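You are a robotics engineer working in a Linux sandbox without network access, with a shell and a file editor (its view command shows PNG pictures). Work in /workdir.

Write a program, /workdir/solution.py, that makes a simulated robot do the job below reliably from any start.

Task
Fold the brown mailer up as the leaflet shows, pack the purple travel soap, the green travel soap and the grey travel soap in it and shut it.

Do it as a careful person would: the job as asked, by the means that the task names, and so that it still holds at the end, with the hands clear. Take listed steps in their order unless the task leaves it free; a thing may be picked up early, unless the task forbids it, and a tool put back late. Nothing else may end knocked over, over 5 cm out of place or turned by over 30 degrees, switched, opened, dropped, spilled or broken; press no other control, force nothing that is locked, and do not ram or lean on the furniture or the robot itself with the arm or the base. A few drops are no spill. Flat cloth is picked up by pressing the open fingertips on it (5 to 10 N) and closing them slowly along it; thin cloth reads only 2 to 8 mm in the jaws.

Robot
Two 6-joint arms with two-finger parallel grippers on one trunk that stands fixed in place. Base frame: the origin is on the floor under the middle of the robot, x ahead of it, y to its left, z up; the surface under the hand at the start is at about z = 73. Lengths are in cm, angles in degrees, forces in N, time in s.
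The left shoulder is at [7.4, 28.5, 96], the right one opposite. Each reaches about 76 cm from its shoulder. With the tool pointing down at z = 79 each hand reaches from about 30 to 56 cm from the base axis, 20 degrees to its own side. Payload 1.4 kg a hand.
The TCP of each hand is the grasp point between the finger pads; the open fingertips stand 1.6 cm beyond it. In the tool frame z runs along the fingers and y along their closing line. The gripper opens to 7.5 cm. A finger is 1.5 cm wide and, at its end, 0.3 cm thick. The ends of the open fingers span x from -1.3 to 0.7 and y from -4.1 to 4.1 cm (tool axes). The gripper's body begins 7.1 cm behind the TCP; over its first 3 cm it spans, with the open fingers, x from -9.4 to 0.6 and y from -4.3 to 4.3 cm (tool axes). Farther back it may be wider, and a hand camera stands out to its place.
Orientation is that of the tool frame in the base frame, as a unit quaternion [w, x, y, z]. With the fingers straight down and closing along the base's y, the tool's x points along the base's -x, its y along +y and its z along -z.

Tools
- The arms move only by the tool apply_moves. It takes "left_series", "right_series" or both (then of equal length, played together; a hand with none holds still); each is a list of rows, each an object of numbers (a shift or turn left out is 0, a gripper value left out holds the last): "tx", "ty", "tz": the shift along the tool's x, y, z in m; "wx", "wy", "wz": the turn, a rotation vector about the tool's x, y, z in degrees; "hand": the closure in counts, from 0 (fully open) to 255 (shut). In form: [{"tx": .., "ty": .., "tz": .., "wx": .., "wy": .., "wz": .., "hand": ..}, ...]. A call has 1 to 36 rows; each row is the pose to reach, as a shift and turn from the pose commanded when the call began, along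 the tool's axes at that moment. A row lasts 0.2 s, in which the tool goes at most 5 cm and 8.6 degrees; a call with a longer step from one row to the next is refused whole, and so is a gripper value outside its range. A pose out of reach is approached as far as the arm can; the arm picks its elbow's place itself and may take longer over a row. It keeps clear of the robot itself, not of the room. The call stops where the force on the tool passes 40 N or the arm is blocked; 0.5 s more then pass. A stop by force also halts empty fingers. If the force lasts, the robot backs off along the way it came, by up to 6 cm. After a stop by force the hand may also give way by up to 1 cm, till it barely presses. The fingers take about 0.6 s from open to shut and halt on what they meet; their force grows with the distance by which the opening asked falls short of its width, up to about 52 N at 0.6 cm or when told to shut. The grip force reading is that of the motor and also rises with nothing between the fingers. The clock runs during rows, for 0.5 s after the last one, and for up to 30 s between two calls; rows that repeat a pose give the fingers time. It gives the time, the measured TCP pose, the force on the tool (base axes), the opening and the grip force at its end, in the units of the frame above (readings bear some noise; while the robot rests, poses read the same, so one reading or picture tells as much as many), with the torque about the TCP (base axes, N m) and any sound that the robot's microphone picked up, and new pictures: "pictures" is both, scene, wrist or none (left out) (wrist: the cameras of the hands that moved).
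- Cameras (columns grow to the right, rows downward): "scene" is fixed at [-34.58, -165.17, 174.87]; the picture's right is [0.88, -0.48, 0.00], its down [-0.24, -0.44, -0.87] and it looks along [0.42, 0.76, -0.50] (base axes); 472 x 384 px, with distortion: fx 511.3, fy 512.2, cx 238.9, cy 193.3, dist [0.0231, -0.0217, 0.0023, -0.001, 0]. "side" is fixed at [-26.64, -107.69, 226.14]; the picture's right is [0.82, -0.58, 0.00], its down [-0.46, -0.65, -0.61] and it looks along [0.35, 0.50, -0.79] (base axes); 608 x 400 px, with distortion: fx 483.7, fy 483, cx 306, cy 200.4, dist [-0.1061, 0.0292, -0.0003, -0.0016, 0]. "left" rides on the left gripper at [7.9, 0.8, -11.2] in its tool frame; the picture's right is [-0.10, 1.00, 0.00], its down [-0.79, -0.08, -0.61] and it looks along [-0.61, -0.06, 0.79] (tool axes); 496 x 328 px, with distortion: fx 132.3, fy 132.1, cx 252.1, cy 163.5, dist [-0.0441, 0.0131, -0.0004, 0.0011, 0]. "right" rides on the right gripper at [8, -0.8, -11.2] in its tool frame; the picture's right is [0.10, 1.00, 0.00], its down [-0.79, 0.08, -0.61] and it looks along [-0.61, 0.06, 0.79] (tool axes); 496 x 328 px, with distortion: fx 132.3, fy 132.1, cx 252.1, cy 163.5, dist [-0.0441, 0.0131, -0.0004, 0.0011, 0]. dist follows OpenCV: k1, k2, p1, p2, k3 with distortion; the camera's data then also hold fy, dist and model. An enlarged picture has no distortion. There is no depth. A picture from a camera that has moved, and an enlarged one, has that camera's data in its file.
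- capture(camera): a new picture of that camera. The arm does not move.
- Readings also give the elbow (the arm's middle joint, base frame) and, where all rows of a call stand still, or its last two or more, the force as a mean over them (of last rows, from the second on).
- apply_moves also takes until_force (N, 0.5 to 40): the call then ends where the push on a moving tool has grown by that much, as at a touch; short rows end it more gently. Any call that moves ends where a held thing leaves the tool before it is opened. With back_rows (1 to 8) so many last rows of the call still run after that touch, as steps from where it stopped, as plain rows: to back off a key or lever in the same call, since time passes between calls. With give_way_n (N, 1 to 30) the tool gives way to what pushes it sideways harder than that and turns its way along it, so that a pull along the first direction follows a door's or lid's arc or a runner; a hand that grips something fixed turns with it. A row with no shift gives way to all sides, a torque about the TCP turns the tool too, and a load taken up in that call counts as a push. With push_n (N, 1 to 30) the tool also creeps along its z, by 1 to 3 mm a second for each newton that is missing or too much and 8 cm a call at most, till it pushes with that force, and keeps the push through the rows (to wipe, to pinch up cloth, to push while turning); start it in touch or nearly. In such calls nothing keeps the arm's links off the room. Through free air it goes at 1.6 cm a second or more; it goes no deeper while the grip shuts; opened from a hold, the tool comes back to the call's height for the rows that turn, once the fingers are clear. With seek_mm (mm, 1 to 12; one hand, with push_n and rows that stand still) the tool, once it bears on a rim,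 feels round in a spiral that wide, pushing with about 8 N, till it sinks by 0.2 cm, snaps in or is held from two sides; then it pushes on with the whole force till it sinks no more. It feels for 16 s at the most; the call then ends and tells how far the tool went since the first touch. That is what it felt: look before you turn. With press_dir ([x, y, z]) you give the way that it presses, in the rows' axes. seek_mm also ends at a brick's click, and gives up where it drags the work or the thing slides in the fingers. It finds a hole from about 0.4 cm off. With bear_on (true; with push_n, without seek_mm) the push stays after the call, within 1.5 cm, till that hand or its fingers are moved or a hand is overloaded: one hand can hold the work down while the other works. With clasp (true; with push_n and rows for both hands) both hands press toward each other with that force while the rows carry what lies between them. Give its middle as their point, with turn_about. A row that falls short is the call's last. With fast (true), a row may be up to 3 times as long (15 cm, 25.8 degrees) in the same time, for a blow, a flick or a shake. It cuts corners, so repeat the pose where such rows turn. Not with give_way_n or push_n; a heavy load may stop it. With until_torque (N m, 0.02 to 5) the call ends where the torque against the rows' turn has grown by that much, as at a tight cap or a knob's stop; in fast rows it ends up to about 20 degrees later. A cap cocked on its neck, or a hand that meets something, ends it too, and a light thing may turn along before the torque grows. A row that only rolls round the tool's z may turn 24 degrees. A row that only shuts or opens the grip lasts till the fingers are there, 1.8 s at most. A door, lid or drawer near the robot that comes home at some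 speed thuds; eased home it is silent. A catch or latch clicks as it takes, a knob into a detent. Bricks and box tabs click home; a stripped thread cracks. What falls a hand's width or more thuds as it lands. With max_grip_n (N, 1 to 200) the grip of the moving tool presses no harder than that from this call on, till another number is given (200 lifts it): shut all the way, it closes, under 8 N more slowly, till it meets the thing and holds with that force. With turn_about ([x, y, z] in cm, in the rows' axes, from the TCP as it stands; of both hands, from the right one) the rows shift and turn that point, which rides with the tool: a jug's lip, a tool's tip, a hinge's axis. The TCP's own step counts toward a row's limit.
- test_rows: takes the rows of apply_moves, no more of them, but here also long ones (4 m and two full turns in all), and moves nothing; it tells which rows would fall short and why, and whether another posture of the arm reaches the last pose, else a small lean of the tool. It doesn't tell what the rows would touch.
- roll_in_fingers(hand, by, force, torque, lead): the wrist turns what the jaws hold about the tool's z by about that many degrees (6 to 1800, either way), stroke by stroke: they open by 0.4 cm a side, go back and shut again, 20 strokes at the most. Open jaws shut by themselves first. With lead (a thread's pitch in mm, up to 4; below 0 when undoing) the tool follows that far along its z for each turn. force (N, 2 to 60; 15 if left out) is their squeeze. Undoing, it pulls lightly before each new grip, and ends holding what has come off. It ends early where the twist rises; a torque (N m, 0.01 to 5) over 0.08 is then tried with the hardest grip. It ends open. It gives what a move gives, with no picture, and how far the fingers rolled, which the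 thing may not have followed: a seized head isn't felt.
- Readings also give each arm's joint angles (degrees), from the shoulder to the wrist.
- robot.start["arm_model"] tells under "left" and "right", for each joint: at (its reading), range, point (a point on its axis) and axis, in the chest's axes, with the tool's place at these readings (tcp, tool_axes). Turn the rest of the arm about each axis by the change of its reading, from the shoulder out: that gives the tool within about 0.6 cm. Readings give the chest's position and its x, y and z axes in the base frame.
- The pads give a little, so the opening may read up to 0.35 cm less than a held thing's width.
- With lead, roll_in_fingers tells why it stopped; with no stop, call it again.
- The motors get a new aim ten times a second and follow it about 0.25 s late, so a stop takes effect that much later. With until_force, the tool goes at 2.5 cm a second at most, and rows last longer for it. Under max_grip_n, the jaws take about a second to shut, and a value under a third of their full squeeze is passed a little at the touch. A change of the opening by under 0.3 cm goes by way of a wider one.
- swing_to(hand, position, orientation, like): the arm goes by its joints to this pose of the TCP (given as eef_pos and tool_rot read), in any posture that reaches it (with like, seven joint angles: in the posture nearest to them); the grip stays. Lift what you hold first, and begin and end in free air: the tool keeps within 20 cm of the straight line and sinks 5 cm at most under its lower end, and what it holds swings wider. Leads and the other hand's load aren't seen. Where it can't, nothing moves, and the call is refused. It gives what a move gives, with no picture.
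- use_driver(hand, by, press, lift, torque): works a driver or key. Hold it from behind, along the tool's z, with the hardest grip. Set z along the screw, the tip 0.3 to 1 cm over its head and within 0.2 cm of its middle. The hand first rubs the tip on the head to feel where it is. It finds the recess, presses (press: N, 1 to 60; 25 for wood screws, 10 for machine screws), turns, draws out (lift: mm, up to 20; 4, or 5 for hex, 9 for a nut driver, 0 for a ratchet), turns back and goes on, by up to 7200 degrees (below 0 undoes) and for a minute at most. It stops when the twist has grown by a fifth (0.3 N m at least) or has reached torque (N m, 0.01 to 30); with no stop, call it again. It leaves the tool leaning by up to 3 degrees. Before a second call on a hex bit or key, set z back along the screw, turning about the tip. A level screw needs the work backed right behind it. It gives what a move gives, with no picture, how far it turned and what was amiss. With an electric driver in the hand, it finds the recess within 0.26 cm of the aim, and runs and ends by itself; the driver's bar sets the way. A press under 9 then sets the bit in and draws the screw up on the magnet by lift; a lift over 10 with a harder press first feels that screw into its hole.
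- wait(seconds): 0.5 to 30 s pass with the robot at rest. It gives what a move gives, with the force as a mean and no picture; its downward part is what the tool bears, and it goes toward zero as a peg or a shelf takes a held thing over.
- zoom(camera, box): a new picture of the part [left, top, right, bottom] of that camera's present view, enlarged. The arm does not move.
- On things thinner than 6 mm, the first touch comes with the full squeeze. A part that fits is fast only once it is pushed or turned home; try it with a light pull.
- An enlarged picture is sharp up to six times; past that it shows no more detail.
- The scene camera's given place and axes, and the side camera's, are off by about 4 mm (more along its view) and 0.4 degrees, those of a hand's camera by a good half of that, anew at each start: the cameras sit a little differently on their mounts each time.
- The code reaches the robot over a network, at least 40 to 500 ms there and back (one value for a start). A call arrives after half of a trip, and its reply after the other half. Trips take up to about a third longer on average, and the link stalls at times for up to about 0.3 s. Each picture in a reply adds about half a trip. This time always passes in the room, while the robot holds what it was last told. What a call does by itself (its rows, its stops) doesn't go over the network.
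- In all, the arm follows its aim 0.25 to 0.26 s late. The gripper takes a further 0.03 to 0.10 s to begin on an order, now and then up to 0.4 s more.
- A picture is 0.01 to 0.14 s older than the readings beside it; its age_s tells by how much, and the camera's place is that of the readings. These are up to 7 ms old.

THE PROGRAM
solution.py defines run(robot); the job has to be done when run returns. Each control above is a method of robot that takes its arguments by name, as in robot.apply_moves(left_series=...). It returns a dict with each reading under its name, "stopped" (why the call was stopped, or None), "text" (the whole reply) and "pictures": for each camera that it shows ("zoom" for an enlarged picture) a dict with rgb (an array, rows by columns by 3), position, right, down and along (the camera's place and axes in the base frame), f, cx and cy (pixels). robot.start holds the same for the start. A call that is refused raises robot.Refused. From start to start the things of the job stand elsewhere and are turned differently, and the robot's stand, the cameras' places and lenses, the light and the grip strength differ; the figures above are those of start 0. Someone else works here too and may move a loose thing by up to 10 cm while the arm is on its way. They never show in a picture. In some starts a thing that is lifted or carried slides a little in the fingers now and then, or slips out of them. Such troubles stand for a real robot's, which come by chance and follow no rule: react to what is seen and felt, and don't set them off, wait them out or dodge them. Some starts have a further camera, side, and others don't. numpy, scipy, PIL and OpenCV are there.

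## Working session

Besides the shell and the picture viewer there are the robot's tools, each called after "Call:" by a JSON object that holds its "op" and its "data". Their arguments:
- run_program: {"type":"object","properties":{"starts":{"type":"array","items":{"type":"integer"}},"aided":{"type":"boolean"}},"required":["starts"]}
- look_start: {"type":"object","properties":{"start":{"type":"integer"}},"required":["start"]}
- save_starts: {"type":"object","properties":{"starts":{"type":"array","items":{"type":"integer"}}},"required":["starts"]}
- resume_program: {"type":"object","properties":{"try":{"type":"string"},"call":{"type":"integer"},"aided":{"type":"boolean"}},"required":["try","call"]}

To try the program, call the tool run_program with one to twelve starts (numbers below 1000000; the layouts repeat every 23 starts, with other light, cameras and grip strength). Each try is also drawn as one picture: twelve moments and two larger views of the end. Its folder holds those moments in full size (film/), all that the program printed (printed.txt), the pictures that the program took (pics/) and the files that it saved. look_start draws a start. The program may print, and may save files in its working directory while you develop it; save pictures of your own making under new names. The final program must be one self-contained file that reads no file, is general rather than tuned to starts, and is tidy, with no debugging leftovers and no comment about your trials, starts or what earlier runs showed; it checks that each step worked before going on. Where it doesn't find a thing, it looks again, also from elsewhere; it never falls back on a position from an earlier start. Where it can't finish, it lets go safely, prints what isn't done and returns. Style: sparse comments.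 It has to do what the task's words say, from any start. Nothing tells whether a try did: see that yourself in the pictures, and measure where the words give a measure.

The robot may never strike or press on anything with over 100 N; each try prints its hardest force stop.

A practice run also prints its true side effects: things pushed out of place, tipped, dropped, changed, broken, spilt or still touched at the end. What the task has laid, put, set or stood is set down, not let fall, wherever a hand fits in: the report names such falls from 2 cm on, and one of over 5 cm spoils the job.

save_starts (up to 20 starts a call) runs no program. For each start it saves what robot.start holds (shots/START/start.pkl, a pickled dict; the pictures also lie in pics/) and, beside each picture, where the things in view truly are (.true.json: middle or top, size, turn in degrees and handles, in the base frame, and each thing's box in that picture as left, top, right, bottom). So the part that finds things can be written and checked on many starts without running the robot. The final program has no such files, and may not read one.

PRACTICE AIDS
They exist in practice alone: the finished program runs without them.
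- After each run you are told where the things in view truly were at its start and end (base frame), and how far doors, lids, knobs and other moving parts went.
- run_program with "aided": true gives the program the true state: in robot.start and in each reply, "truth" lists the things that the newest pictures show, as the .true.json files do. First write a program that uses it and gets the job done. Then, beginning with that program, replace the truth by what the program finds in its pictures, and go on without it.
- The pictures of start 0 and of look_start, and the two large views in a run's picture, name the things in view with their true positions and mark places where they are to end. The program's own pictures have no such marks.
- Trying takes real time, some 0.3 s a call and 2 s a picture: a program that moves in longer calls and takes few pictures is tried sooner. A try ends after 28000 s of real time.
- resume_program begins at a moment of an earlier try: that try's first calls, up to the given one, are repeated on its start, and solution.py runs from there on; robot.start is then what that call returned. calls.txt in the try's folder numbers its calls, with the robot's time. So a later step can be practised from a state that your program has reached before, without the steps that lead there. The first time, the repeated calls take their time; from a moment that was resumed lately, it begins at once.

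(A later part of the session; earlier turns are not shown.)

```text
truly, parts that move: brown mailer tuck flap turns from 90 (shut) to 0 (open) degrees: -0 at the start, -4.6 to 125.1 on the way, 88.1 at the end; brown mailer lid turns from 90 (shut) to 0 (open) degrees: -0 at the start, -28 to 91.5 on the way, 91.5 at the end; brown mailer right lid wing turns from 90 (shut) to 0 (open) degrees: 0 at the start, 0 to 167.3 on the way, 90.2 at the end; brown mailer back wall turns from 90 (shut) to 0 (open) degrees: -0 at the start, -0.5 to 141.2 on the way, 91 at the end; brown mailer left lid wing turns from 90 (shut) to 0 (open) degrees: 0 at the start, 0 to 169.8 on the way, 89.2 at the end; brown mailer right back ear turns from 90 (shut) to 0 (open) degrees: 0 at the start, -12.6 to 141.4 on the way, 89.5 at the end; brown mailer right front ear turns from 90 (shut) to 0 (open) degrees: -0 at the start, -18.6 to 151.5 on the way, 89.5 at the end; brown mailer left back ear turns from 90 (shut) to 0 (open) degrees: 0 at the start, -12.6 to 149.8 on the way, 89.5 at the end
The mailer is folded, packed and shut.

start 170: the program ran to its end; ended at 1031 s after 523 calls; force stops 0; side effects: none; picture: runs/120_start170/film.png
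truly, at the start (base frame, cm): brown mailer middle [40.8, -7.6, 73.1], turned -79.0 degrees; travel soap middle [39.0, 35.2, 73.9], turned 40.0 degrees; brown mailer inside top [41.2, -7.5, 73.3], turned -79.0 degrees; travel soap middle [69.3, 23.9, 73.9], turned 89.0 degrees; travel soap middle [38.2, -40.2, 73.9], turned -176.0 degrees; brown mailer left inner wall middle [36.6, 13.9, 73.1], turned to 0.0 degrees (shut 90.0, open 0.0); brown mailer left wall top middle [37.3, 10.1, 73.1], turned to 0.0 degrees (shut 90.0, open 0.0); brown mailer left outer wall middle [38.1, 6.2, 73.1], turned to -0.0 degrees (shut 90.0, open 0.0); brown mailer front wall middle [32.0, -9.3, 73.1], turned to -0.0 degrees (shut 90.0, open 0.0); brown mailer left front ear middle [29.7, 2.9, 73.1], turned to -0.0 degrees (shut 90.0, open 0.0); brown mailer right front ear middle [34.5, -21.5, 73.1], turned to -0.0 degrees (shut 90.0, open 0.0); brown mailer left back ear middle [47.2, 6.3, 73.1], turned to 0.0 degrees (shut 90.0, open 0.0); brown mailer right outer wall middle [43.6, -21.3, 73.1], turned to -0.0 degrees (shut 90.0, open 0.0); brown mailer right wall top middle [44.4, -25.2, 73.1], turned to 0.0 degrees (shut 90.0, open 0.0); brown mailer left lid wing middle [56.1, 7.6, 73.1], turned to 0.0 degrees (shut 90.0, open 0.0); brown mailer right inner wall middle [45.1, -29.1, 73.1], turned to 0.0 degrees (shut 90.0, open 0.0)
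truly, at the end (base frame, cm): brown mailer middle [39.8, 0.2, 73.1], turned -93.0 degrees; travel soap middle [40.1, 0.1, 74.2], turned -94.0 degrees; brown mailer inside top [40.2, 0.2, 73.3], turned -93.0 degrees; travel soap middle [40.2, 0.4, 76.0], turned 86.0 degrees; travel soap middle [40.2, 0.6, 77.8], turned -96.0 degrees; brown mailer left wall top middle [40.4, 10.2, 80.4], turned to 91.2 degrees (shut 90.0, open 0.0); brown mailer right wall top middle [39.2, -9.8, 80.4], turned to 93.1 degrees (shut 90.0, open 0.0); brown mailer left front ear middle [37.4, 10.4, 76.7], turned to 89.5 degrees (shut 90.0, open 0.0); brown mailer left outer wall middle [40.4, 10.6, 76.8], turned to 89.6 degrees (shut 90.0, open 0.0); brown mailer left lid wing middle [40.6, 9.4, 77.5], turned to 89.2 degrees (shut 90.0, open 0.0); brown mailer left inner wall middle [40.4, 9.9, 76.8], turned to 88.2 degrees (shut 90.0, open 0.0); brown mailer right front ear middle [36.2, -9.6, 76.7], turned to 89.5 degrees (shut 90.0, open 0.0); brown mailer right outer wall middle [39.2, -10.1, 76.8], turned to 89.6 degrees (shut 90.0, open 0.0); brown mailer left back ear middle [43.4, 10.1, 76.6], turned to 89.5 degrees (shut 90.0, open 0.0); brown mailer right inner wall middle [39.3, -9.4, 76.8], turned to 86.3 degrees (shut 90.0, open 0.0); brown mailer right lid wing middle [39.5, -8.9, 77.5], turned to 91.6 degrees (shut 90.0, open 0.0)
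truly, parts that move: brown mailer left inner wall turns from 90 (shut) to 0 (open) degrees: 0 at the start, -0.1 to 106.4 on the way, 88.2 at the end; brown mailer left wall top turns from 90 (shut) to 0 (open) degrees: 0 at the start, 0 to 92.6 on the way, 91.2 at the end; brown mailer left outer wall turns from 90 (shut) to 0 (open) degrees: -0 at the start, -0 to 90.3 on the way, 89.6 at the end; brown mailer front wall turns from 90 (shut) to 0 (open) degrees: -0 at the start, -0.1 to 144 on the way, 89.2 at the end; brown mailer left front ear turns from 90 (shut) to 0 (open) degrees: -0 at the start, -20.3 to 153 on the way, 89.5 at the end; brown mailer right front ear turns from 90 (shut) to 0 (open) degrees: -0 at the start, -20.3 to 152.6 on the way, 89.5 at the end; brown mailer left back ear turns from 90 (shut) to 0 (open) degrees: 0 at the start, -11.6 to 145.1 on the way, 89.5 at the end; brown mailer right outer wall turns from 90 (shut) to 0 (open) degrees: -0 at the start, -0 to 90.3 on the way, 89.6 at the end
The mailer is folded, packed and shut.

start 171: the program ran to its end; ended at 979 s after 525 calls; force stops 0; side effects: none; picture: runs/120_start171/film.png
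truly, at the start (base frame, cm): brown mailer middle [42.0, 1.1, 73.1], turned -69.0 degrees; travel soap middle [35.5, 47.1, 73.9], turned 136.0 degrees; brown mailer inside top [42.3, 1.2, 73.3], turned -69.0 degrees; travel soap middle [58.5, 30.3, 73.9], turned -112.0 degrees; travel soap middle [62.6, -20.3, 73.9], turned 94.0 degrees; brown mailer left inner wall middle [34.0, 21.5, 73.1], turned to 0.0 degrees (shut 90.0, open 0.0); brown mailer left wall top middle [35.5, 17.8, 73.1], turned to 0.0 degrees (shut 90.0, open 0.0); brown mailer left front ear middle [29.2, 9.4, 73.1], turned to -0.0 degrees (shut 90.0, open 0.0); brown mailer left outer wall middle [36.9, 14.1, 73.1], turned to -0.0 degrees (shut 90.0, open 0.0); brown mailer left back ear middle [45.8, 15.8, 73.1], turned to 0.0 degrees (shut 90.0, open 0.0); brown mailer front wall middle [33.5, -2.2, 73.1], turned to -0.0 degrees (shut 90.0, open 0.0); brown mailer right inner wall middle [49.9, -19.4, 73.1], turned to 0.0 degrees (shut 90.0, open 0.0); brown mailer right front ear middle [38.1, -13.7, 73.1], turned to -0.0 degrees (shut 90.0, open 0.0); brown mailer right wall top middle [48.5, -15.7, 73.1], turned to 0.0 degrees (shut 90.0, open 0.0); brown mailer left lid wing middle [54.3, 18.6, 73.1], turned to 0.0 degrees (shut 90.0, open 0.0); brown mailer back wall middle [50.4, 4.3, 73.1], turned to -0.0 degrees (shut 90.0, open 0.0)
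truly, at the end (base frame, cm): brown mailer middle [38.8, 0.3, 73.1], turned -94.0 degrees; travel soap middle [38.7, -0.2, 74.2], turned 87.0 degrees; brown mailer inside top [39.2, 0.3, 73.3], turned -94.0 degrees; travel soap middle [38.8, -0.2, 76.0], turned 85.0 degrees; travel soap middle [39.1, 0.9, 77.8], turned -94.0 degrees; brown mailer left wall top middle [39.5, 10.3, 80.4], turned to 90.9 degrees (shut 90.0, open 0.0); brown mailer left front ear middle [36.5, 10.6, 76.7], turned to 89.5 degrees (shut 90.0, open 0.0); brown mailer right wall top middle [38.0, -9.6, 80.4], turned to 92.8 degrees (shut 90.0, open 0.0); brown mailer left outer wall middle [39.5, 10.7, 76.8], turned to 89.6 degrees (shut 90.0, open 0.0); brown mailer left inner wall middle [39.5, 10.0, 76.8], turned to 88.5 degrees (shut 90.0, open 0.0); brown mailer left lid wing middle [39.7, 9.5, 77.5], turned to 90.2 degrees (shut 90.0, open 0.0); brown mailer right outer wall middle [38.0, -10.0, 76.8], turned to 89.6 degrees (shut 90.0, open 0.0); brown mailer left back ear middle [42.4, 10.1, 76.6], turned to 89.5 degrees (shut 90.0, open 0.0); brown mailer right front ear middle [35.0, -9.4, 76.7], turned to 89.5 degrees (shut 90.0, open 0.0); brown mailer right inner wall middle [38.0, -9.3, 76.8], turned to 86.7 degrees (shut 90.0, open 0.0); brown mailer right lid wing middle [38.3, -8.8, 77.5], turned to 91.1 degrees (shut 90.0, open 0.0)
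truly, parts that move: brown mailer left inner wall turns from 90 (shut) to 0 (open) degrees: 0 at the start, -0.2 to 112.7 on the way, 88.5 at the end; brown mailer left wall top turns from 90 (shut) to 0 (open) degrees: 0 at the start, 0 to 92.4 on the way, 90.9 at the end; brown mailer left front ear turns from 90 (shut) to 0 (open) degrees: -0 at the start, -22.4 to 159.6 on the way, 89.5 at the end; brown mailer left outer wall turns from 90 (shut) to 0 (open) degrees: -0 at the start, -0.2 to 90.3 on the way, 89.6 at the end; brown mailer left back ear turns from 90 (shut) to 0 (open) degrees: 0 at the start, -9.6 to 143.4 on the way, 89.5 at the end; brown mailer front wall turns from 90 (shut) to 0 (open) degrees: -0 at the start, -0.1 to 144.7 on the way, 89.2 at the end; brown mailer right inner wall turns from 90 (shut) to 0 (open) degrees: 0 at the start, -0.1 to 103.8 on the way, 86.7 at the end; brown mailer right front ear turns from 90 (shut) to 0 (open) degrees: -0 at the start, -22.4 to 159.7 on the way, 89.5 at the end
The mailer is folded, packed and shut.

start 172: the program ran to its end; ended at 1012 s after 522 calls; force stops 0; side effects: none; picture: runs/120_start172/film.png
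truly, at the start (base frame, cm): brown mailer middle [36.6, -4.9, 73.1], turned -99.0 degrees; travel soap middle [27.0, 36.7, 73.9], turned -132.0 degrees; brown mailer inside top [37.0, -5.0, 73.3], turned -99.0 degrees; travel soap middle [49.3, 22.5, 73.9], turned -133.0 degrees; travel soap middle [40.0, -33.5, 73.9], turned -127.0 degrees; brown mailer right outer wall middle [34.5, -18.8, 73.1], turned to -0.0 degrees (shut 90.0, open 0.0); brown mailer right wall top middle [33.9, -22.7, 73.1], turned to 0.0 degrees (shut 90.0, open 0.0); brown mailer left inner wall middle [40.0, 16.7, 73.1], turned to 0.0 degrees (shut 90.0, open 0.0); brown mailer right back ear middle [43.5, -18.6, 73.1], turned to 0.0 degrees (shut 90.0, open 0.0); brown mailer left wall top middle [39.4, 12.8, 73.1], turned to 0.0 degrees (shut 90.0, open 0.0); brown mailer right inner wall middle [33.3, -26.6, 73.1], turned to 0.0 degrees (shut 90.0, open 0.0); brown mailer right front ear middle [25.9, -15.8, 73.1], turned to -0.0 degrees (shut 90.0, open 0.0); brown mailer left outer wall middle [38.8, 8.9, 73.1], turned to -0.0 degrees (shut 90.0, open 0.0); brown mailer left front ear middle [29.7, 8.7, 73.1], turned to -0.0 degrees (shut 90.0, open 0.0); brown mailer back wall middle [45.6, -6.3, 73.1], turned to -0.0 degrees (shut 90.0, open 0.0); brown mailer front wall middle [27.7, -3.6, 73.1], turned to -0.0 degrees (shut 90.0, open 0.0)
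truly, at the end (base frame, cm): brown mailer middle [40.5, 1.1, 73.1], turned -92.0 degrees; travel soap middle [40.6, 1.2, 74.2], turned 88.0 degrees; brown mailer inside top [40.9, 1.1, 73.3], turned -92.0 degrees; travel soap middle [40.5, 1.1, 76.0], turned 88.0 degrees; travel soap middle [40.7, 0.9, 77.8], turned -91.0 degrees; brown mailer left wall top middle [40.8, 11.1, 80.4], turned to 90.6 degrees (shut 90.0, open 0.0); brown mailer right wall top middle [40.2, -8.9, 80.4], turned to 92.3 degrees (shut 90.0, open 0.0); brown mailer left front ear middle [37.7, 11.2, 76.7], turned to 89.5 degrees (shut 90.0, open 0.0); brown mailer left outer wall middle [40.8, 11.4, 76.8], turned to 89.6 degrees (shut 90.0, open 0.0); brown mailer left inner wall middle [40.7, 10.7, 76.9], turned to 88.9 degrees (shut 90.0, open 0.0); brown mailer right front ear middle [37.2, -8.8, 76.7], turned to 89.5 degrees (shut 90.0, open 0.0); brown mailer right outer wall middle [40.2, -9.3, 76.8], turned to 89.6 degrees (shut 90.0, open 0.0); brown mailer left lid wing middle [40.9, 10.0, 77.5], turned to 95.4 degrees (shut 90.0, open 0.0); brown mailer right inner wall middle [40.2, -8.6, 76.8], turned to 87.2 degrees (shut 90.0, open 0.0); brown mailer right lid wing middle [40.5, -8.1, 77.5], turned to 91.1 degrees (shut 90.0, open 0.0); brown mailer left back ear middle [43.7, 11.0, 76.6], turned to 89.5 degrees (shut 90.0, open 0.0)
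truly, parts that move: brown mailer right outer wall turns from 90 (shut) to 0 (open) degrees: -0 at the start, -0 to 90.3 on the way, 89.6 at the end; brown mailer right wall top turns from 90 (shut) to 0 (open) degrees: 0 at the start, 0 to 99.4 on the way, 92.3 at the end; brown mailer left inner wall turns from 90 (shut) to 0 (open) degrees: 0 at the start, -0.1 to 109.4 on the way, 88.9 at the end; brown mailer right back ear turns from 90 (shut) to 0 (open) degrees: 0 at the start, -11.5 to 142.1 on the way, 89.5 at the end; brown mailer left wall top turns from 90 (shut) to 0 (open) degrees: 0 at the start, -0.1 to 92 on the way, 90.6 at the end; brown mailer right inner wall turns from 90 (shut) to 0 (open) degrees: 0 at the start, 0 to 102 on the way, 87.2 at the end; brown mailer right front ear turns from 90 (shut) to 0 (open) degrees: -0 at the start, -16.1 to 152.1 on the way, 89.5 at the end; brown mailer left outer wall turns from 90 (shut) to 0 (open) degrees: -0 at the start, -0 to 90.3 on the way, 89.6 at the end
The mailer is folded, packed and shut.

start 173: the program ran to its end; ended at 972 s after 554 calls; force stops 0; side effects: none; picture: runs/120_start173/film.png
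truly, at the start (base frame, cm): brown mailer middle [31.4, -3.3, 73.1], turned -85.0 degrees; travel soap middle [35.5, 29.4, 73.9], turned -77.0 degrees; brown mailer inside top [31.8, -3.3, 73.3], turned -85.0 degrees; travel soap middle [56.3, 36.0, 73.9], turned -108.0 degrees; travel soap middle [31.0, -41.8, 73.9], turned 31.0 degrees; brown mailer right outer wall middle [32.6, -17.3, 73.1], turned to -0.0 degrees (shut 90.0, open 0.0); brown mailer back wall middle [40.4, -2.5, 73.1], turned to -0.0 degrees (shut 90.0, open 0.0); brown mailer right back ear middle [41.3, -14.9, 73.1], turned to 0.0 degrees (shut 90.0, open 0.0); brown mailer front wall middle [22.4, -4.1, 73.1], turned to -0.0 degrees (shut 90.0, open 0.0); brown mailer right front ear middle [23.6, -16.4, 73.1], turned to -0.0 degrees (shut 90.0, open 0.0); brown mailer right wall top middle [32.9, -21.2, 73.1], turned to 0.0 degrees (shut 90.0, open 0.0); brown mailer right inner wall middle [33.3, -25.1, 73.1], turned to 0.0 degrees (shut 90.0, open 0.0); brown mailer left front ear middle [21.5, 8.3, 73.1], turned to -0.0 degrees (shut 90.0, open 0.0); brown mailer left outer wall middle [30.2, 10.6, 73.1], turned to -0.0 degrees (shut 90.0, open 0.0); brown mailer left wall top middle [29.9, 14.6, 73.1], turned to 0.0 degrees (shut 90.0, open 0.0); brown mailer left inner wall middle [29.6, 18.5, 73.1], turned to 0.0 degrees (shut 90.0, open 0.0)
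truly, at the end (base frame, cm): brown mailer middle [34.9, -0.1, 73.1], turned -86.0 degrees; travel soap middle [35.4, -0.3, 74.2], turned 94.0 degrees; travel soap middle [35.4, -0.6, 76.0], turned 94.0 degrees; travel soap middle [35.3, 0.2, 77.8], turned 94.0 degrees; brown mailer right lid wing middle [38.5, -10.3, 85.7], turned to 65.2 degrees (shut 90.0, open 0.0); brown mailer left lid wing middle [37.1, 9.0, 85.7], turned to 93.7 degrees (shut 90.0, open 0.0); brown mailer left wall top middle [34.3, 9.9, 80.4], turned to 90.5 degrees (shut 90.0, open 0.0); brown mailer right wall top middle [35.5, -10.1, 80.4], turned to 93.9 degrees (shut 90.0, open 0.0); brown mailer left outer wall middle [34.2, 10.2, 76.8], turned to 89.6 degrees (shut 90.0, open 0.0); brown mailer right outer wall middle [35.5, -10.5, 76.8], turned to 89.7 degrees (shut 90.0, open 0.0); brown mailer right front ear middle [32.6, -10.3, 76.6], turned to 89.5 degrees (shut 90.0, open 0.0); brown mailer left inner wall middle [34.3, 9.5, 76.9], turned to 89.0 degrees (shut 90.0, open 0.0); brown mailer left front ear middle [31.3, 9.7, 76.6], turned to 89.5 degrees (shut 90.0, open 0.0); brown mailer right inner wall middle [35.5, -9.8, 76.8], turned to 85.5 degrees (shut 90.0, open 0.0); brown mailer tuck flap middle [37.3, 0.0, 91.8], turned to 75.5 degrees (shut 90.0, open 0.0); brown mailer lid middle [40.3, 0.2, 85.7], turned to -1.8 degrees (shut 90.0, open 0.0)
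truly, parts that move: brown mailer right outer wall turns from 90 (shut) to 0 (open) degrees: -0 at the start, -0 to 90.3 on the way, 89.7 at the end; brown mailer back wall turns from 90 (shut) to 0 (open) degrees: -0 at the start, -0.6 to 141.6 on the way, 90.5 at the end; brown mailer right back ear turns from 90 (shut) to 0 (open) degrees: 0 at the start, -13.4 to 146.6 on the way, 89.5 at the end; brown mailer front wall turns from 90 (shut) to 0 (open) degrees: -0 at the start, -0 to 143.8 on the way, 91 at the end; brown mailer right front ear turns from 90 (shut) to 0 (open) degrees: -0 at the start, -19.8 to 154.7 on the way, 89.5 at the end; brown mailer right wall top turns from 90 (shut) to 0 (open) degrees: 0 at the start, -0.1 to 99.2 on the way, 93.9 at the end; brown mailer right inner wall turns from 90 (shut) to 0 (open) degrees: 0 at the start, 0 to 110.9 on the way, 85.5 at the end; brown mailer left front ear turns from 90 (shut) to 0 (open) degrees: -0 at the start, -19.8 to 158.9 on the way, 89.5 at the end
shut: the lid is half shut
shut: the right hand cannot reach its place
shut: the lid is half shut
shut: the lid is half shut
Not done: shut

start 174: the program ran to its end; ended at 913 s after 516 calls; force stops 0; side effects: none; picture: runs/120_start174/film.png
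truly, at the start (base frame, cm): brown mailer middle [43.6, -9.1, 73.1], turned -125.0 degrees; travel soap middle [34.0, 43.9, 73.9], turned 54.0 degrees; brown mailer inside top [44.0, -9.3, 73.3], turned -125.0 degrees; travel soap middle [55.8, 27.7, 73.9], turned 133.0 degrees; travel soap middle [32.0, -37.5, 73.9], turned -107.0 degrees; brown mailer right front ear middle [29.2, -14.1, 73.2], turned to 0.0 degrees (shut 90.0, open 0.0); brown mailer left front ear middle [43.5, 6.1, 73.2], turned to 0.0 degrees (shut 90.0, open 0.0); brown mailer right outer wall middle [35.6, -20.6, 73.1], turned to 0.0 degrees (shut 90.0, open 0.0); brown mailer right wall top middle [33.3, -23.8, 73.1], turned to 0.0 degrees (shut 90.0, open 0.0); brown mailer front wall middle [36.3, -3.9, 73.1], turned to -0.0 degrees (shut 90.0, open 0.0); brown mailer right inner wall middle [31.0, -27.0, 73.1], turned to 0.0 degrees (shut 90.0, open 0.0); brown mailer right back ear middle [43.8, -24.4, 73.1], turned to 0.0 degrees (shut 90.0, open 0.0); brown mailer left inner wall middle [56.2, 8.8, 73.2], turned to 0.0 degrees (shut 90.0, open 0.0); brown mailer left outer wall middle [51.7, 2.3, 73.2], turned to 0.0 degrees (shut 90.0, open 0.0); brown mailer back wall middle [51.0, -14.3, 73.1], turned to 0.0 degrees (shut 90.0, open 0.0); brown mailer right lid wing middle [51.4, -29.1, 73.1], turned to 0.0 degrees (shut 90.0, open 0.0)
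truly, at the end (base frame, cm): brown mailer middle [42.1, -25.4, 73.1], turned -130.0 degrees; travel soap middle [41.9, -25.3, 74.2], turned -131.0 degrees; travel soap middle [41.8, -25.5, 76.0], turned 52.0 degrees; travel soap middle [42.0, -25.8, 77.8], turned 50.0 degrees; brown mailer right lid wing middle [36.0, -32.2, 82.2], turned to 89.4 degrees (shut 90.0, open 0.0); brown mailer tuck flap middle [38.0, -21.9, 87.4], turned to 55.0 degrees (shut 90.0, open 0.0); brown mailer right wall top middle [35.7, -33.0, 80.4], turned to 91.9 degrees (shut 90.0, open 0.0); brown mailer lid middle [43.3, -26.4, 84.2], turned to 43.5 degrees (shut 90.0, open 0.0); brown mailer right inner wall middle [35.9, -32.7, 76.8], turned to 87.5 degrees (shut 90.0, open 0.0); brown mailer right outer wall middle [35.5, -33.3, 76.8], turned to 89.6 degrees (shut 90.0, open 0.0); brown mailer front wall middle [38.0, -21.9, 76.8], turned to 91.0 degrees (shut 90.0, open 0.0); brown mailer back wall middle [46.2, -28.8, 76.8], turned to 91.0 degrees (shut 90.0, open 0.0); brown mailer left lid wing middle [47.7, -18.3, 82.3], turned to 95.5 degrees (shut 90.0, open 0.0); brown mailer left inner wall middle [48.3, -18.0, 76.9], turned to 89.6 degrees (shut 90.0, open 0.0); brown mailer left outer wall middle [48.8, -17.4, 76.8], turned to 89.6 degrees (shut 90.0, open 0.0)
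truly, parts that move: brown mailer right front ear turns from 90 (shut) to 0 (open) degrees: 0 at the start, -14.4 to 156.2 on the way, 89.5 at the end; brown mailer left front ear turns from 90 (shut) to 0 (open) degrees: 0 at the start, -14.4 to 160.6 on the way, 89.5 at the end; brown mailer right outer wall turns from 90 (shut) to 0 (open) degrees: 0 at the start, 0 to 90.3 on the way, 89.6 at the end; brown mailer right wall top turns from 90 (shut) to 0 (open) degrees: 0 at the start, 0 to 99.4 on the way, 91.9 at the end; brown mailer front wall turns from 90 (shut) to 0 (open) degrees: -0 at the start, -0 to 142.1 on the way, 91 at the end; brown mailer right inner wall turns from 90 (shut) to 0 (open) degrees: 0 at the start, 0 to 110.7 on the way, 87.5 at the end; brown mailer right back ear turns from 90 (shut) to 0 (open) degrees: 0 at the start, -8.6 to 147.2 on the way, 89.5 at the end; brown mailer left inner wall turns from 90 (shut) to 0 (open) degrees: 0 at the start, 0 to 119.3 on the way, 89.6 at the end
The mailer is folded, packed and shut.

start 175: the program ran to its end; ended at 1077 s after 512 calls; force stops 0; side effects: none; picture: runs/120_start175/film.png
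truly, at the start (base frame, cm): brown mailer middle [46.9, -2.9, 73.1], turned -85.0 degrees; travel soap middle [42.4, 25.9, 73.9], turned 11.0 degrees; brown mailer inside top [47.3, -2.8, 73.3], turned -85.0 degrees; travel soap middle [54.5, 37.3, 73.9], turned 102.0 degrees; travel soap middle [49.8, -45.8, 73.9], turned -98.0 degrees; brown mailer left inner wall middle [44.9, 19.0, 73.1], turned to 0.0 degrees (shut 90.0, open 0.0); brown mailer left front ear middle [36.9, 8.7, 73.1], turned to -0.0 degrees (shut 90.0, open 0.0); brown mailer left wall top middle [45.2, 15.0, 73.1], turned to 0.0 degrees (shut 90.0, open 0.0); brown mailer left outer wall middle [45.6, 11.1, 73.1], turned to -0.0 degrees (shut 90.0, open 0.0); brown mailer front wall middle [37.9, -3.7, 73.1], turned to -0.0 degrees (shut 90.0, open 0.0); brown mailer right front ear middle [39.1, -16.0, 73.1], turned to -0.0 degrees (shut 90.0, open 0.0); brown mailer right outer wall middle [48.1, -16.8, 73.1], turned to -0.0 degrees (shut 90.0, open 0.0); brown mailer left back ear middle [54.6, 10.3, 73.1], turned to 0.0 degrees (shut 90.0, open 0.0); brown mailer right wall top middle [48.5, -20.8, 73.1], turned to 0.0 degrees (shut 90.0, open 0.0); brown mailer right inner wall middle [48.8, -24.7, 73.1], turned to 0.0 degrees (shut 90.0, open 0.0); brown mailer back wall middle [55.9, -2.0, 73.1], turned to -0.0 degrees (shut 90.0, open 0.0)
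truly, at the end (base frame, cm): brown mailer middle [39.9, 0.7, 73.1], turned -93.0 degrees; travel soap middle [40.3, 0.6, 76.0], turned -92.0 degrees; brown mailer inside top [40.3, 0.7, 73.3], turned -93.0 degrees; travel soap middle [40.4, 0.9, 74.2], turned -91.0 degrees; travel soap middle [40.0, 0.5, 77.8], turned 88.0 degrees; brown mailer left wall top middle [40.4, 10.7, 80.4], turned to 91.4 degrees (shut 90.0, open 0.0); brown mailer right wall top middle [39.5, -9.3, 80.4], turned to 91.9 degrees (shut 90.0, open 0.0); brown mailer left front ear middle [37.3, 10.8, 76.7], turned to 89.5 degrees (shut 90.0, open 0.0); brown mailer left outer wall middle [40.4, 11.1, 76.8], turned to 89.6 degrees (shut 90.0, open 0.0); brown mailer left lid wing middle [40.6, 9.9, 77.5], turned to 89.2 degrees (shut 90.0, open 0.0); brown mailer left inner wall middle [40.4, 10.3, 76.8], turned to 88.0 degrees (shut 90.0, open 0.0); brown mailer right front ear middle [36.4, -9.2, 76.7], turned to 89.5 degrees (shut 90.0, open 0.0); brown mailer right outer wall middle [39.5, -9.6, 76.8], turned to 89.6 degrees (shut 90.0, open 0.0); brown mailer left back ear middle [43.3, 10.6, 76.6], turned to 89.5 degrees (shut 90.0, open 0.0); brown mailer right inner wall middle [39.5, -8.9, 76.8], turned to 87.5 degrees (shut 90.0, open 0.0); brown mailer right lid wing middle [39.7, -8.4, 77.5], turned to 91.5 degrees (shut 90.0, open 0.0)
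truly, parts that move: brown mailer left inner wall turns from 90 (shut) to 0 (open) degrees: 0 at the start, -0.1 to 110.2 on the way, 88 at the end; brown mailer left front ear turns from 90 (shut) to 0 (open) degrees: -0 at the start, -20.2 to 148.9 on the way, 89.5 at the end; brown mailer left wall top turns from 90 (shut) to 0 (open) degrees: 0 at the start, 0 to 92.9 on the way, 91.4 at the end; brown mailer left outer wall turns from 90 (shut) to 0 (open) degrees: -0 at the start, -0 to 90.3 on the way, 89.6 at the end; brown mailer front wall turns from 90 (shut) to 0 (open) degrees: -0 at the start, -0 to 144 on the way, 89.2 at the end; brown mailer right front ear turns from 90 (shut) to 0 (open) degrees: -0 at the start, -20.2 to 157.1 on the way, 89.5 at the end; brown mailer right outer wall turns from 90 (shut) to 0 (open) degrees: -0 at the start, -0 to 90.3 on the way, 89.6 at the end; brown mailer left back ear turns from 90 (shut) to 0 (open) degrees: 0 at the start, -9 to 149 on the way, 89.5 at the end
The mailer is folded, packed and shut.

start 177: the program ran to its end; ended at 1031 s after 504 calls; force stops 0; side effects: none; picture: runs/120_start177/film.png
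truly, at the start (base frame, cm): brown mailer middle [28.3, -3.9, 73.1], turned -77.0 degrees; travel soap middle [41.2, 24.3, 73.9], turned -98.0 degrees; brown mailer inside top [28.7, -3.8, 73.3], turned -77.0 degrees; travel soap middle [50.9, 33.5, 73.9], turned -101.0 degrees; travel soap middle [34.3, -48.4, 73.9], turned -105.0 degrees; brown mailer right outer wall middle [31.5, -17.6, 73.1], turned to -0.0 degrees (shut 90.0, open 0.0); brown mailer right wall top middle [32.4, -21.4, 73.1], turned to 0.0 degrees (shut 90.0, open 0.0); brown mailer right front ear middle [22.5, -18.1, 73.1], turned to -0.0 degrees (shut 90.0, open 0.0); brown mailer right back ear middle [39.8, -13.9, 73.1], turned to 0.0 degrees (shut 90.0, open 0.0); brown mailer left wall top middle [24.1, 13.6, 73.1], turned to 0.0 degrees (shut 90.0, open 0.0); brown mailer left inner wall middle [23.2, 17.4, 73.1], turned to 0.0 degrees (shut 90.0, open 0.0); brown mailer left back ear middle [34.1, 10.2, 73.1], turned to 0.0 degrees (shut 90.0, open 0.0); brown mailer left outer wall middle [25.0, 9.7, 73.1], turned to -0.0 degrees (shut 90.0, open 0.0); brown mailer right inner wall middle [33.3, -25.3, 73.1], turned to 0.0 degrees (shut 90.0, open 0.0); brown mailer front wall middle [19.5, -6.0, 73.1], turned to -0.0 degrees (shut 90.0, open 0.0); brown mailer back wall middle [37.1, -1.8, 73.1], turned to -0.0 degrees (shut 90.0, open 0.0)
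truly, at the end (base frame, cm): brown mailer middle [39.4, 0.0, 73.1], turned -92.0 degrees; travel soap middle [40.1, -0.3, 74.2], turned 90.0 degrees; brown mailer inside top [39.8, 0.0, 73.3], turned -92.0 degrees; travel soap middle [40.0, -0.6, 76.0], turned 90.0 degrees; travel soap middle [39.5, -0.6, 77.8], turned 88.0 degrees; brown mailer left wall top middle [39.7, 10.0, 80.5], turned to 88.5 degrees (shut 90.0, open 0.0); brown mailer right wall top middle [39.0, -10.0, 80.5], turned to 88.9 degrees (shut 90.0, open 0.0); brown mailer left front ear middle [36.7, 10.1, 76.7], turned to 89.5 degrees (shut 90.0, open 0.0); brown mailer left outer wall middle [39.7, 10.3, 76.8], turned to 89.6 degrees (shut 90.0, open 0.0); brown mailer left lid wing middle [39.9, 9.2, 77.5], turned to 89.2 degrees (shut 90.0, open 0.0); brown mailer left inner wall middle [39.7, 9.6, 76.9], turned to 90.9 degrees (shut 90.0, open 0.0); brown mailer right front ear middle [36.0, -9.9, 76.7], turned to 89.5 degrees (shut 90.0, open 0.0); brown mailer right outer wall middle [39.0, -10.4, 76.8], turned to 89.6 degrees (shut 90.0, open 0.0); brown mailer left back ear middle [42.6, 9.9, 76.6], turned to 89.5 degrees (shut 90.0, open 0.0); brown mailer right inner wall middle [39.0, -9.6, 76.9], turned to 90.5 degrees (shut 90.0, open 0.0); brown mailer right lid wing middle [39.2, -9.1, 77.5], turned to 92.4 degrees (shut 90.0, open 0.0)
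truly, parts that move: brown mailer right outer wall turns from 90 (shut) to 0 (open) degrees: -0 at the start, -0 to 90.4 on the way, 89.6 at the end; brown mailer right wall top turns from 90 (shut) to 0 (open) degrees: 0 at the start, 0 to 91.1 on the way, 88.9 at the end; brown mailer right front ear turns from 90 (shut) to 0 (open) degrees: -0 at the start, -24.1 to 162.5 on the way, 89.5 at the end; brown mailer right back ear turns from 90 (shut) to 0 (open) degrees: 0 at the start, -11.9 to 143 on the way, 89.5 at the end; brown mailer left wall top turns from 90 (shut) to 0 (open) degrees: 0 at the start, 0 to 89.8 on the way, 88.5 at the end; brown mailer left inner wall turns from 90 (shut) to 0 (open) degrees: 0 at the start, -0.1 to 111.5 on the way, 90.9 at the end; brown mailer left back ear turns from 90 (shut) to 0 (open) degrees: 0 at the start, -11.9 to 159.9 on the way, 89.5 at the end; brown mailer left outer wall turns from 90 (shut) to 0 (open) degrees: -0 at the start, -0 to 90.4 on the way, 89.6 at the end
The mailer is folded, packed and shut.

start 178: the program ran to its end; ended at 852 s after 479 calls; force stops 0; side effects: none; picture: runs/120_start178/film.png
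truly, at the start (base frame, cm): brown mailer middle [47.9, 0.3, 73.1], turned -143.0 degrees; travel soap middle [33.1, 22.8, 73.9], turned 75.0 degrees; brown mailer inside top [48.2, 0.0, 73.3], turned -143.0 degrees; travel soap middle [54.8, 52.7, 73.9], turned 72.0 degrees; travel soap middle [31.3, -34.9, 73.9], turned -179.0 degrees; brown mailer right wall top middle [33.6, -10.5, 73.1], turned to 0.0 degrees (shut 90.0, open 0.0); brown mailer right outer wall middle [36.8, -8.1, 73.1], turned to -0.0 degrees (shut 90.0, open 0.0); brown mailer right inner wall middle [30.4, -12.8, 73.1], turned to 0.0 degrees (shut 90.0, open 0.0); brown mailer right front ear middle [32.7, 0.0, 73.1], turned to -0.0 degrees (shut 90.0, open 0.0); brown mailer right back ear middle [43.4, -14.2, 73.1], turned to 0.0 degrees (shut 90.0, open 0.0); brown mailer front wall middle [42.5, 7.6, 73.1], turned to -0.0 degrees (shut 90.0, open 0.0); brown mailer back wall middle [53.4, -6.9, 73.1], turned to -0.0 degrees (shut 90.0, open 0.0); brown mailer right lid wing middle [49.2, -21.1, 73.1], turned to 0.0 degrees (shut 90.0, open 0.0); brown mailer lid middle [58.7, -14.0, 73.1], turned to -0.0 degrees (shut 90.0, open 0.0); brown mailer left front ear middle [52.5, 14.9, 73.1], turned to -0.0 degrees (shut 90.0, open 0.0); brown mailer left outer wall middle [59.1, 8.8, 73.1], turned to -0.0 degrees (shut 90.0, open 0.0)
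truly, at the end (base frame, cm): brown mailer middle [40.2, 0.2, 73.1], turned -91.0 degrees; travel soap middle [40.6, 0.0, 74.2], turned -92.0 degrees; brown mailer inside top [40.6, 0.2, 73.3], turned -91.0 degrees; travel soap middle [40.5, 0.0, 76.0], turned -92.0 degrees; travel soap middle [40.4, 0.2, 77.8], turned -92.0 degrees; brown mailer left wall top middle [40.5, 10.2, 80.4], turned to 90.9 degrees (shut 90.0, open 0.0); brown mailer right wall top middle [40.0, -9.8, 80.4], turned to 93.8 degrees (shut 90.0, open 0.0); brown mailer left front ear middle [37.4, 10.3, 76.7], turned to 89.5 degrees (shut 90.0, open 0.0); brown mailer left outer wall middle [40.5, 10.6, 76.8], turned to 89.6 degrees (shut 90.0, open 0.0); brown mailer left lid wing middle [40.7, 9.4, 77.5], turned to 89.2 degrees (shut 90.0, open 0.0); brown mailer left inner wall middle [40.4, 9.9, 76.8], turned to 88.5 degrees (shut 90.0, open 0.0); brown mailer right front ear middle [36.9, -9.7, 76.7], turned to 89.5 degrees (shut 90.0, open 0.0); brown mailer right outer wall middle [39.9, -10.1, 76.8], turned to 89.6 degrees (shut 90.0, open 0.0); brown mailer left back ear middle [43.4, 10.2, 76.6], turned to 89.5 degrees (shut 90.0, open 0.0); brown mailer right inner wall middle [40.0, -9.4, 76.8], turned to 85.6 degrees (shut 90.0, open 0.0); brown mailer right lid wing middle [40.2, -9.0, 77.5], turned to 89.8 degrees (shut 90.0, open 0.0)
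truly, parts that move: brown mailer right wall top turns from 90 (shut) to 0 (open) degrees: 0 at the start, 0 to 99.5 on the way, 93.8 at the end; brown mailer right outer wall turns from 90 (shut) to 0 (open) degrees: -0 at the start, -0 to 90.3 on the way, 89.6 at the end; brown mailer right inner wall turns from 90 (shut) to 0 (open) degrees: 0 at the start, -0.2 to 107 on the way, 85.6 at the end; brown mailer right front ear turns from 90 (shut) to 0 (open) degrees: -0 at the start, -20.8 to 152.1 on the way, 89.5 at the end; brown mailer right back ear turns from 90 (shut) to 0 (open) degrees: 0 at the start, -10.9 to 140.8 on the way, 89.5 at the end; brown mailer front wall turns from 90 (shut) to 0 (open) degrees: -0 at the start, -0 to 144.2 on the way, 89.2 at the end; brown mailer back wall turns from 90 (shut) to 0 (open) degrees: -0 at the start, -0.5 to 140.4 on the way, 90.8 at the end; brown mailer right lid wing turns from 90 (shut) to 0 (open) degrees: 0 at the start, 0 to 170.1 on the way, 89.8 at the end
The mailer is folded, packed and shut.
```

```bash
cd /workdir && sed -n 90,230p src/g_lid.py; for s in 173 174; do tail -n 75 runs/120_start$s/calls.txt | awk '{printf "%s:%s:%s ", $1,$2,substr($4,1,1)} END{print ""}'; ls runs/120_start$s/pics/*.png | tail -22 | xargs -n1 basename | tr '\n' ' '; echo; done
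```

```text
            del self.soaps[kind]
            self.packed.append(inv(self.sight.box) @ inner)
        else:
            self.soaps[kind] = outer if other_score > SURE else self.seek_soap(side, kind)
        self.note('fallen', kind, score, other_score)

    def panel(self, name, **angles):
        return self.sight.box @ panel_frames({**self.sight.angles, **angles})[name]

    def fold_wing(self, k, peak=171, dwell=0):
        """One finger leads the wing round; the other stays behind the lid, and the jaws press the fold."""
        side, lid, m = SIDE_OF[k], self.panel('lid'), np.array([k, 1, 1])
        z = rot([0, 1, 0], -15) @ [-np.cos(0.35), -np.sin(0.35), 0]
        R = axes(m * z, m * (rot([0, 1, 0], -15) @ [np.sin(0.35), -np.cos(0.35), 0]))
        front = np.sign(R[2, 1])

        def stage(angle, load, d=4.4, off=0.35, room=0.8):
            c, s = np.cos(np.radians(angle)), np.sin(np.radians(angle))
            point = m * [9.22 + d * c + off * s, 18.6, CARD / 2 + d * s - off * c]
            opening = max(0, (point - m * [9.22, 18.6, 0]) @ R[:, 1] * front - 0.15 + room)
            T = lid @ tip_at(point, R, TIP + [0, front * (opening / 2 + 0.15), 0])
            return T, lid[:3, :3] @ (m * [-s, 0, c]) * load, opening

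        def run(stages):
            self.press(side, [s[:2] for s in stages], openings=[s[2] for s in stages])

        self.travel(side, stage(0, 0, 8.5, 2.2)[0], 0)
        run([stage(0, 0, 4.4, 2.2), stage(0, 0)] + [stage(a, 0.6 + a / 60) for a in range(15, 61, 15)])
        run([stage(a, 0.6 + a / 60) for a in range(75, 106, 15)] + [stage(120, 2.6, 5), stage(135, 2.6, 5.5)])
        run([(T, self.push(k, [-2, 0, 0]), w) for T, _, w in (stage(150, 0, 5.2, 0.15, 0.3), stage(peak, 0, 5, 0.15, 0))])
        if dwell:
            self.wait(dwell)
        run([stage(a, 0, 5) for a in (140, 120, 100, 80)] + [stage(50, 0, 7)])
        self.mark('off', side)
        self.sight.angles['wing' + LETTER[k]] = 90

    def crease_tuck(self, k, peak):
        """Pinches the tuck and turns it down. The wrist cannot point upward, so the lid leans back for it."""
        side, angles = SIDE_OF[k], self.sight.angles
        start, rest = max(30, angles['tuck'] + 10), 0.62 * (peak - 14)
        lid, leant = angles['lid'], min(angles['lid'], 168 - angles['back'] - peak)

        def pinch(tuck, lid, d=3.5, behind=0):
            F = self.panel('tuck', tuck=tuck, lid=lid)
            return F @ tip_at([k * 4, 23.18 + d, CARD / 2 - behind], axes([-0.8 * k, -1, 0], [k, 0, 0]))

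        def turn_tuck(first, last):
            stages = np.linspace(first, last, 7)
            self.press(side, [(pinch(a, b), -force * self.panel('lid', lid=b)[:3, 2]) for a, b, force in stages], 1.5)

        behind = (start - angles['tuck']) / 15
        self.travel(side, pinch(start, lid, 8, behind), OPEN)
        self.move(side, [self.aim(side, pinch(start, lid, 3.5, behind))])
        self.move(side, [self.aim(side, pinch(start, lid, 3.5, b)) for b in (behind / 2, 0)], [3, 0], 0.3, 20)
        turn_tuck([start, lid, 0], [peak, leant, 1.5])
        self.wait(7)
        self.mark('peak', side)
        angles.update(tuck=rest, lid=min(lid, leant + 14))
        turn_tuck([peak, leant, 1.5], [rest, angles['lid'], 0])
        self.jaws(side, 4)
        self.move(side, [self.aim(side, pinch(rest, angles['lid'], 10))])
        self.mark('off', side)

    def astride(self, k, point, dip, finger, opening):
        """The jaws astride the fold between lid and tuck, with the front (-1) or rear (1) fingertip at the point."""
        R = axes(slant(90, dip) - [0.7 * k, 0, 0], [k, 0, 0])
        tip = TIP + [0, finger * np.sign(R[1, 1]) * opening / 2, 0]
        return self.sight.box @ tip_at(point, R, tip), tip

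    def lid_frames(self, rise, tuck=0):
        return panel_frames({**self.sight.angles, 'lid': 180 - self.sight.angles['back'] - rise, 'tuck': tuck})

    def squeeze_tuck(self, k):
        """The front finger presses the tuck in, with the lid giving way, till both lie between the jaws. Tells whether they do."""
        side, extra, way = SIDE_OF[k], 0.0, []

        def stage(rise, tuck, opening, lift=0):
            F = self.lid_frames(rise, tuck)['tuck']
            for dip in range(84, 55, -4):
                T, tip = self.astride(k, apply(F, [0, 28.0, -lift]), dip, -1, opening)
                if self.elbow_room(side, T) > 1.5:
                    break
            return T, tip, self.sight.box[:3, :3] @ F[:3, 2]

        rise, rest = 180 - self.sight.angles['back'] - self.sight.angles['lid'], self.sight.angles['tuck']
        low = np.clip(rise - 78 + rest, 70, 80)
        above = stage(rise, rest, OPEN, 2)[0]
        self.travel(side, above, OPEN)
        self.move(side, [self.aim(side, stage(rise, rest, OPEN)[0])], speed=1.0)
        squeeze = (0.4, 0.7 * rest + 24, OPEN), (0.8, 0.4 * rest + 48, OPEN), (1, 88, OPEN), (1, 104, 6.8), (0.9, 120, 4.5)
        for share, tuck, opening in squeeze:
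            T, tip, normal = stage(rise + share * (low - rise), tuck, opening)
            way.append(T)
            for _ in range(3):
                self.move(side, [self.aim(side, T, normal * (min(4.5, (tuck - rest) / 12) + extra), tip)], opening, 1.0, 200)
                lag, more = self.lag_behind(side, T, tip, normal)
                extra = np.clip(extra + np.clip(more, -1.5, 1.5), -2, 3)
                self.note('lag', round(lag, 2), 'extra', round(extra, 1))
                self.mark('squeeze %d' % tuck, side, tip)
                if lag < 0.7:
                    break
            if lag > 1.5:
                self.move(side, [self.aim(side, T) for T in way[::-1] + [above]], OPEN, 1.0)
                return False
        return True

    def lower_lid(self, k):
        """Leads the squeezed fold down till the tuck is behind the front wall, lets it go there and presses the lid home."""
        side, extra = SIDE_OF[k], 0.0

        def run(*stages, press=0):
            nonlocal extra
            commands = []
            for rise, dip, opening in stages:
                F = self.lid_frames(rise)['lid']
                T, tip = self.astride(k, apply(F, [0, 19.9, 0]), dip, 1, opening)
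                normal = self.sight.box[:3, :3] @ F[:3, 2]
                commands.append(self.aim(side, T, normal * (np.interp(rise, [30, 90], [3, 0.5]) + extra + press), tip))
            self.move(side, commands, [s[2] for s in stages], 1.0)
            lag, more = self.lag_behind(side, T, tip, normal)
            extra = np.clip(extra + np.clip(more, -1.5, 1.5), -2, 6)
            self.note('lag', round(lag, 2), 'extra', round(extra, 1))
            self.mark(str(stages[-1]), side)
            return lag

        for rise, slack in ((65, 1), (50, 1), (40, 1), (31, 0.35)):
            for _ in range(4):
                if run((rise, rise + 16, 4.5)) < slack:
                    break
        self.sight.angles['back'] = 91
        run((28, 60, 4.4), (26, 70, 4.8), (24, 70, 6), (22, 70, OPEN))
        run((15, 66, OPEN), (8, 63, OPEN), (0, 60, OPEN), press=1)
        run((0, 60, OPEN), press=4)
        self.wait(15)
        T = self.where(side)
        self.move(side, [self.aim(side, pose(h * UP) @ T) for h in (0, 2, 7)])
        self.sight.angles.update(lid=90, tuck=90)
480:857.2:w 481:859.2:a 482:860.2:a 483:861.8:a 484:862.8:a 485:864.4:a 486:868.5:a 487:868.6:z 488:868.7:z 489:868.9:z 490:874.8:a 491:875.8:a 492:877.0:a 493:878.4:a 494:879.8:a 495:881.0:a 496:882.0:a 497:882.8:a 498:884.2:a 499:885.6:a 500:886.7:a 501:887.7:a 502:888.5:a 503:889.9:a 504:891.1:a 505:891.9:a 506:892.7:a 507:893.5:a 508:895.5:a 509:897.3:a 510:898.2:a 511:913.8:w 512:917.5:a 513:922.2:a 514:927.8:w 515:927.9:z 516:928.0:z 517:928.1:z 518:929.9:c 519:930.0:c 520:930.2:c 521:930.3:c 522:933.0:a 523:935.0:a 524:935.8:a 525:937.8:a 526:939.2:a 527:940.8:a 528:940.9:z 529:941.0:z 530:941.2:z 531:943.4:a 532:945.4:a 533:946.2:a 534:948.2:a 535:949.6:a 536:951.0:a 537:951.1:z 538:951.2:z 539:951.4:z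 540:953.7:a 541:955.7:a 542:956.5:a 543:958.5:a 544:959.9:a 545:961.3:a 546:961.4:z 547:961.7:z 548:961.8:z 549:964.1:a 550:966.1:a 551:966.9:a 552:968.9:a 553:970.3:a 554:971.7:a 
522_zoom.png 523_zoom.png 524_zoom.png 538_zoom.png 539_zoom.png 540_zoom.png 567_zoom.png 568_zoom.png 569_zoom.png 570_scene.png 571_right.png 572_left.png 573_side.png 580_zoom.png 581_zoom.png 582_zoom.png 589_zoom.png 590_zoom.png 591_zoom.png 598_zoom.png 599_zoom.png 600_zoom.png 
442:775.2:z 443:775.3:z 444:780.9:a 445:781.9:a 446:783.3:a 447:784.5:a 448:786.1:w 449:788.1:a 450:788.2:z 451:788.3:z 452:788.4:z 453:789.9:a 454:793.0:a 455:795.8:a 456:798.3:a 457:799.5:a 458:801.0:w 459:804.0:a 460:806.5:a 461:807.5:a 462:809.0:a 463:813.4:a 464:813.5:z 465:813.6:z 466:813.7:z 467:815.8:a 468:819.9:a 469:821.3:a 470:822.1:a 471:823.7:w 472:825.9:a 473:825.9:z 474:826.0:z 475:826.2:z 476:830.6:a 477:831.8:a 478:833.0:a 479:835.3:a 480:838.5:a 481:846.1:w 482:848.1:a 483:849.1:a 484:850.7:a 485:851.7:a 486:853.2:a 487:856.3:a 488:856.4:z 489:856.5:z 490:856.6:z 491:862.7:a 492:863.7:a 493:864.9:a 494:866.5:a 495:867.8:a 496:869.0:a 497:870.0:a 498:871.3:a 499:872.9:a 500:874.3:a 501:875.5:a 502:876.5:a 503:878.5:a 504:880.5:a 505:881.8:a 506:897.4:w 507:900.2:a 508:904.9:a 509:910.5:w 510:910.5:z 511:910.6:z 512:910.8:z 513:912.8:c 514:912.9:c 515:913.0:c 516:913.1:c 
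489_zoom.png 490_zoom.png 491_zoom.png 499_zoom.png 500_zoom.png 501_zoom.png 513_zoom.png 514_zoom.png 515_zoom.png 522_zoom.png 523_zoom.png 524_zoom.png 538_zoom.png 539_zoom.png 540_zoom.png 561_zoom.png 562_zoom.png 563_zoom.png 564_scene.png 565_right.png 566_left.png 567_side.png 
```

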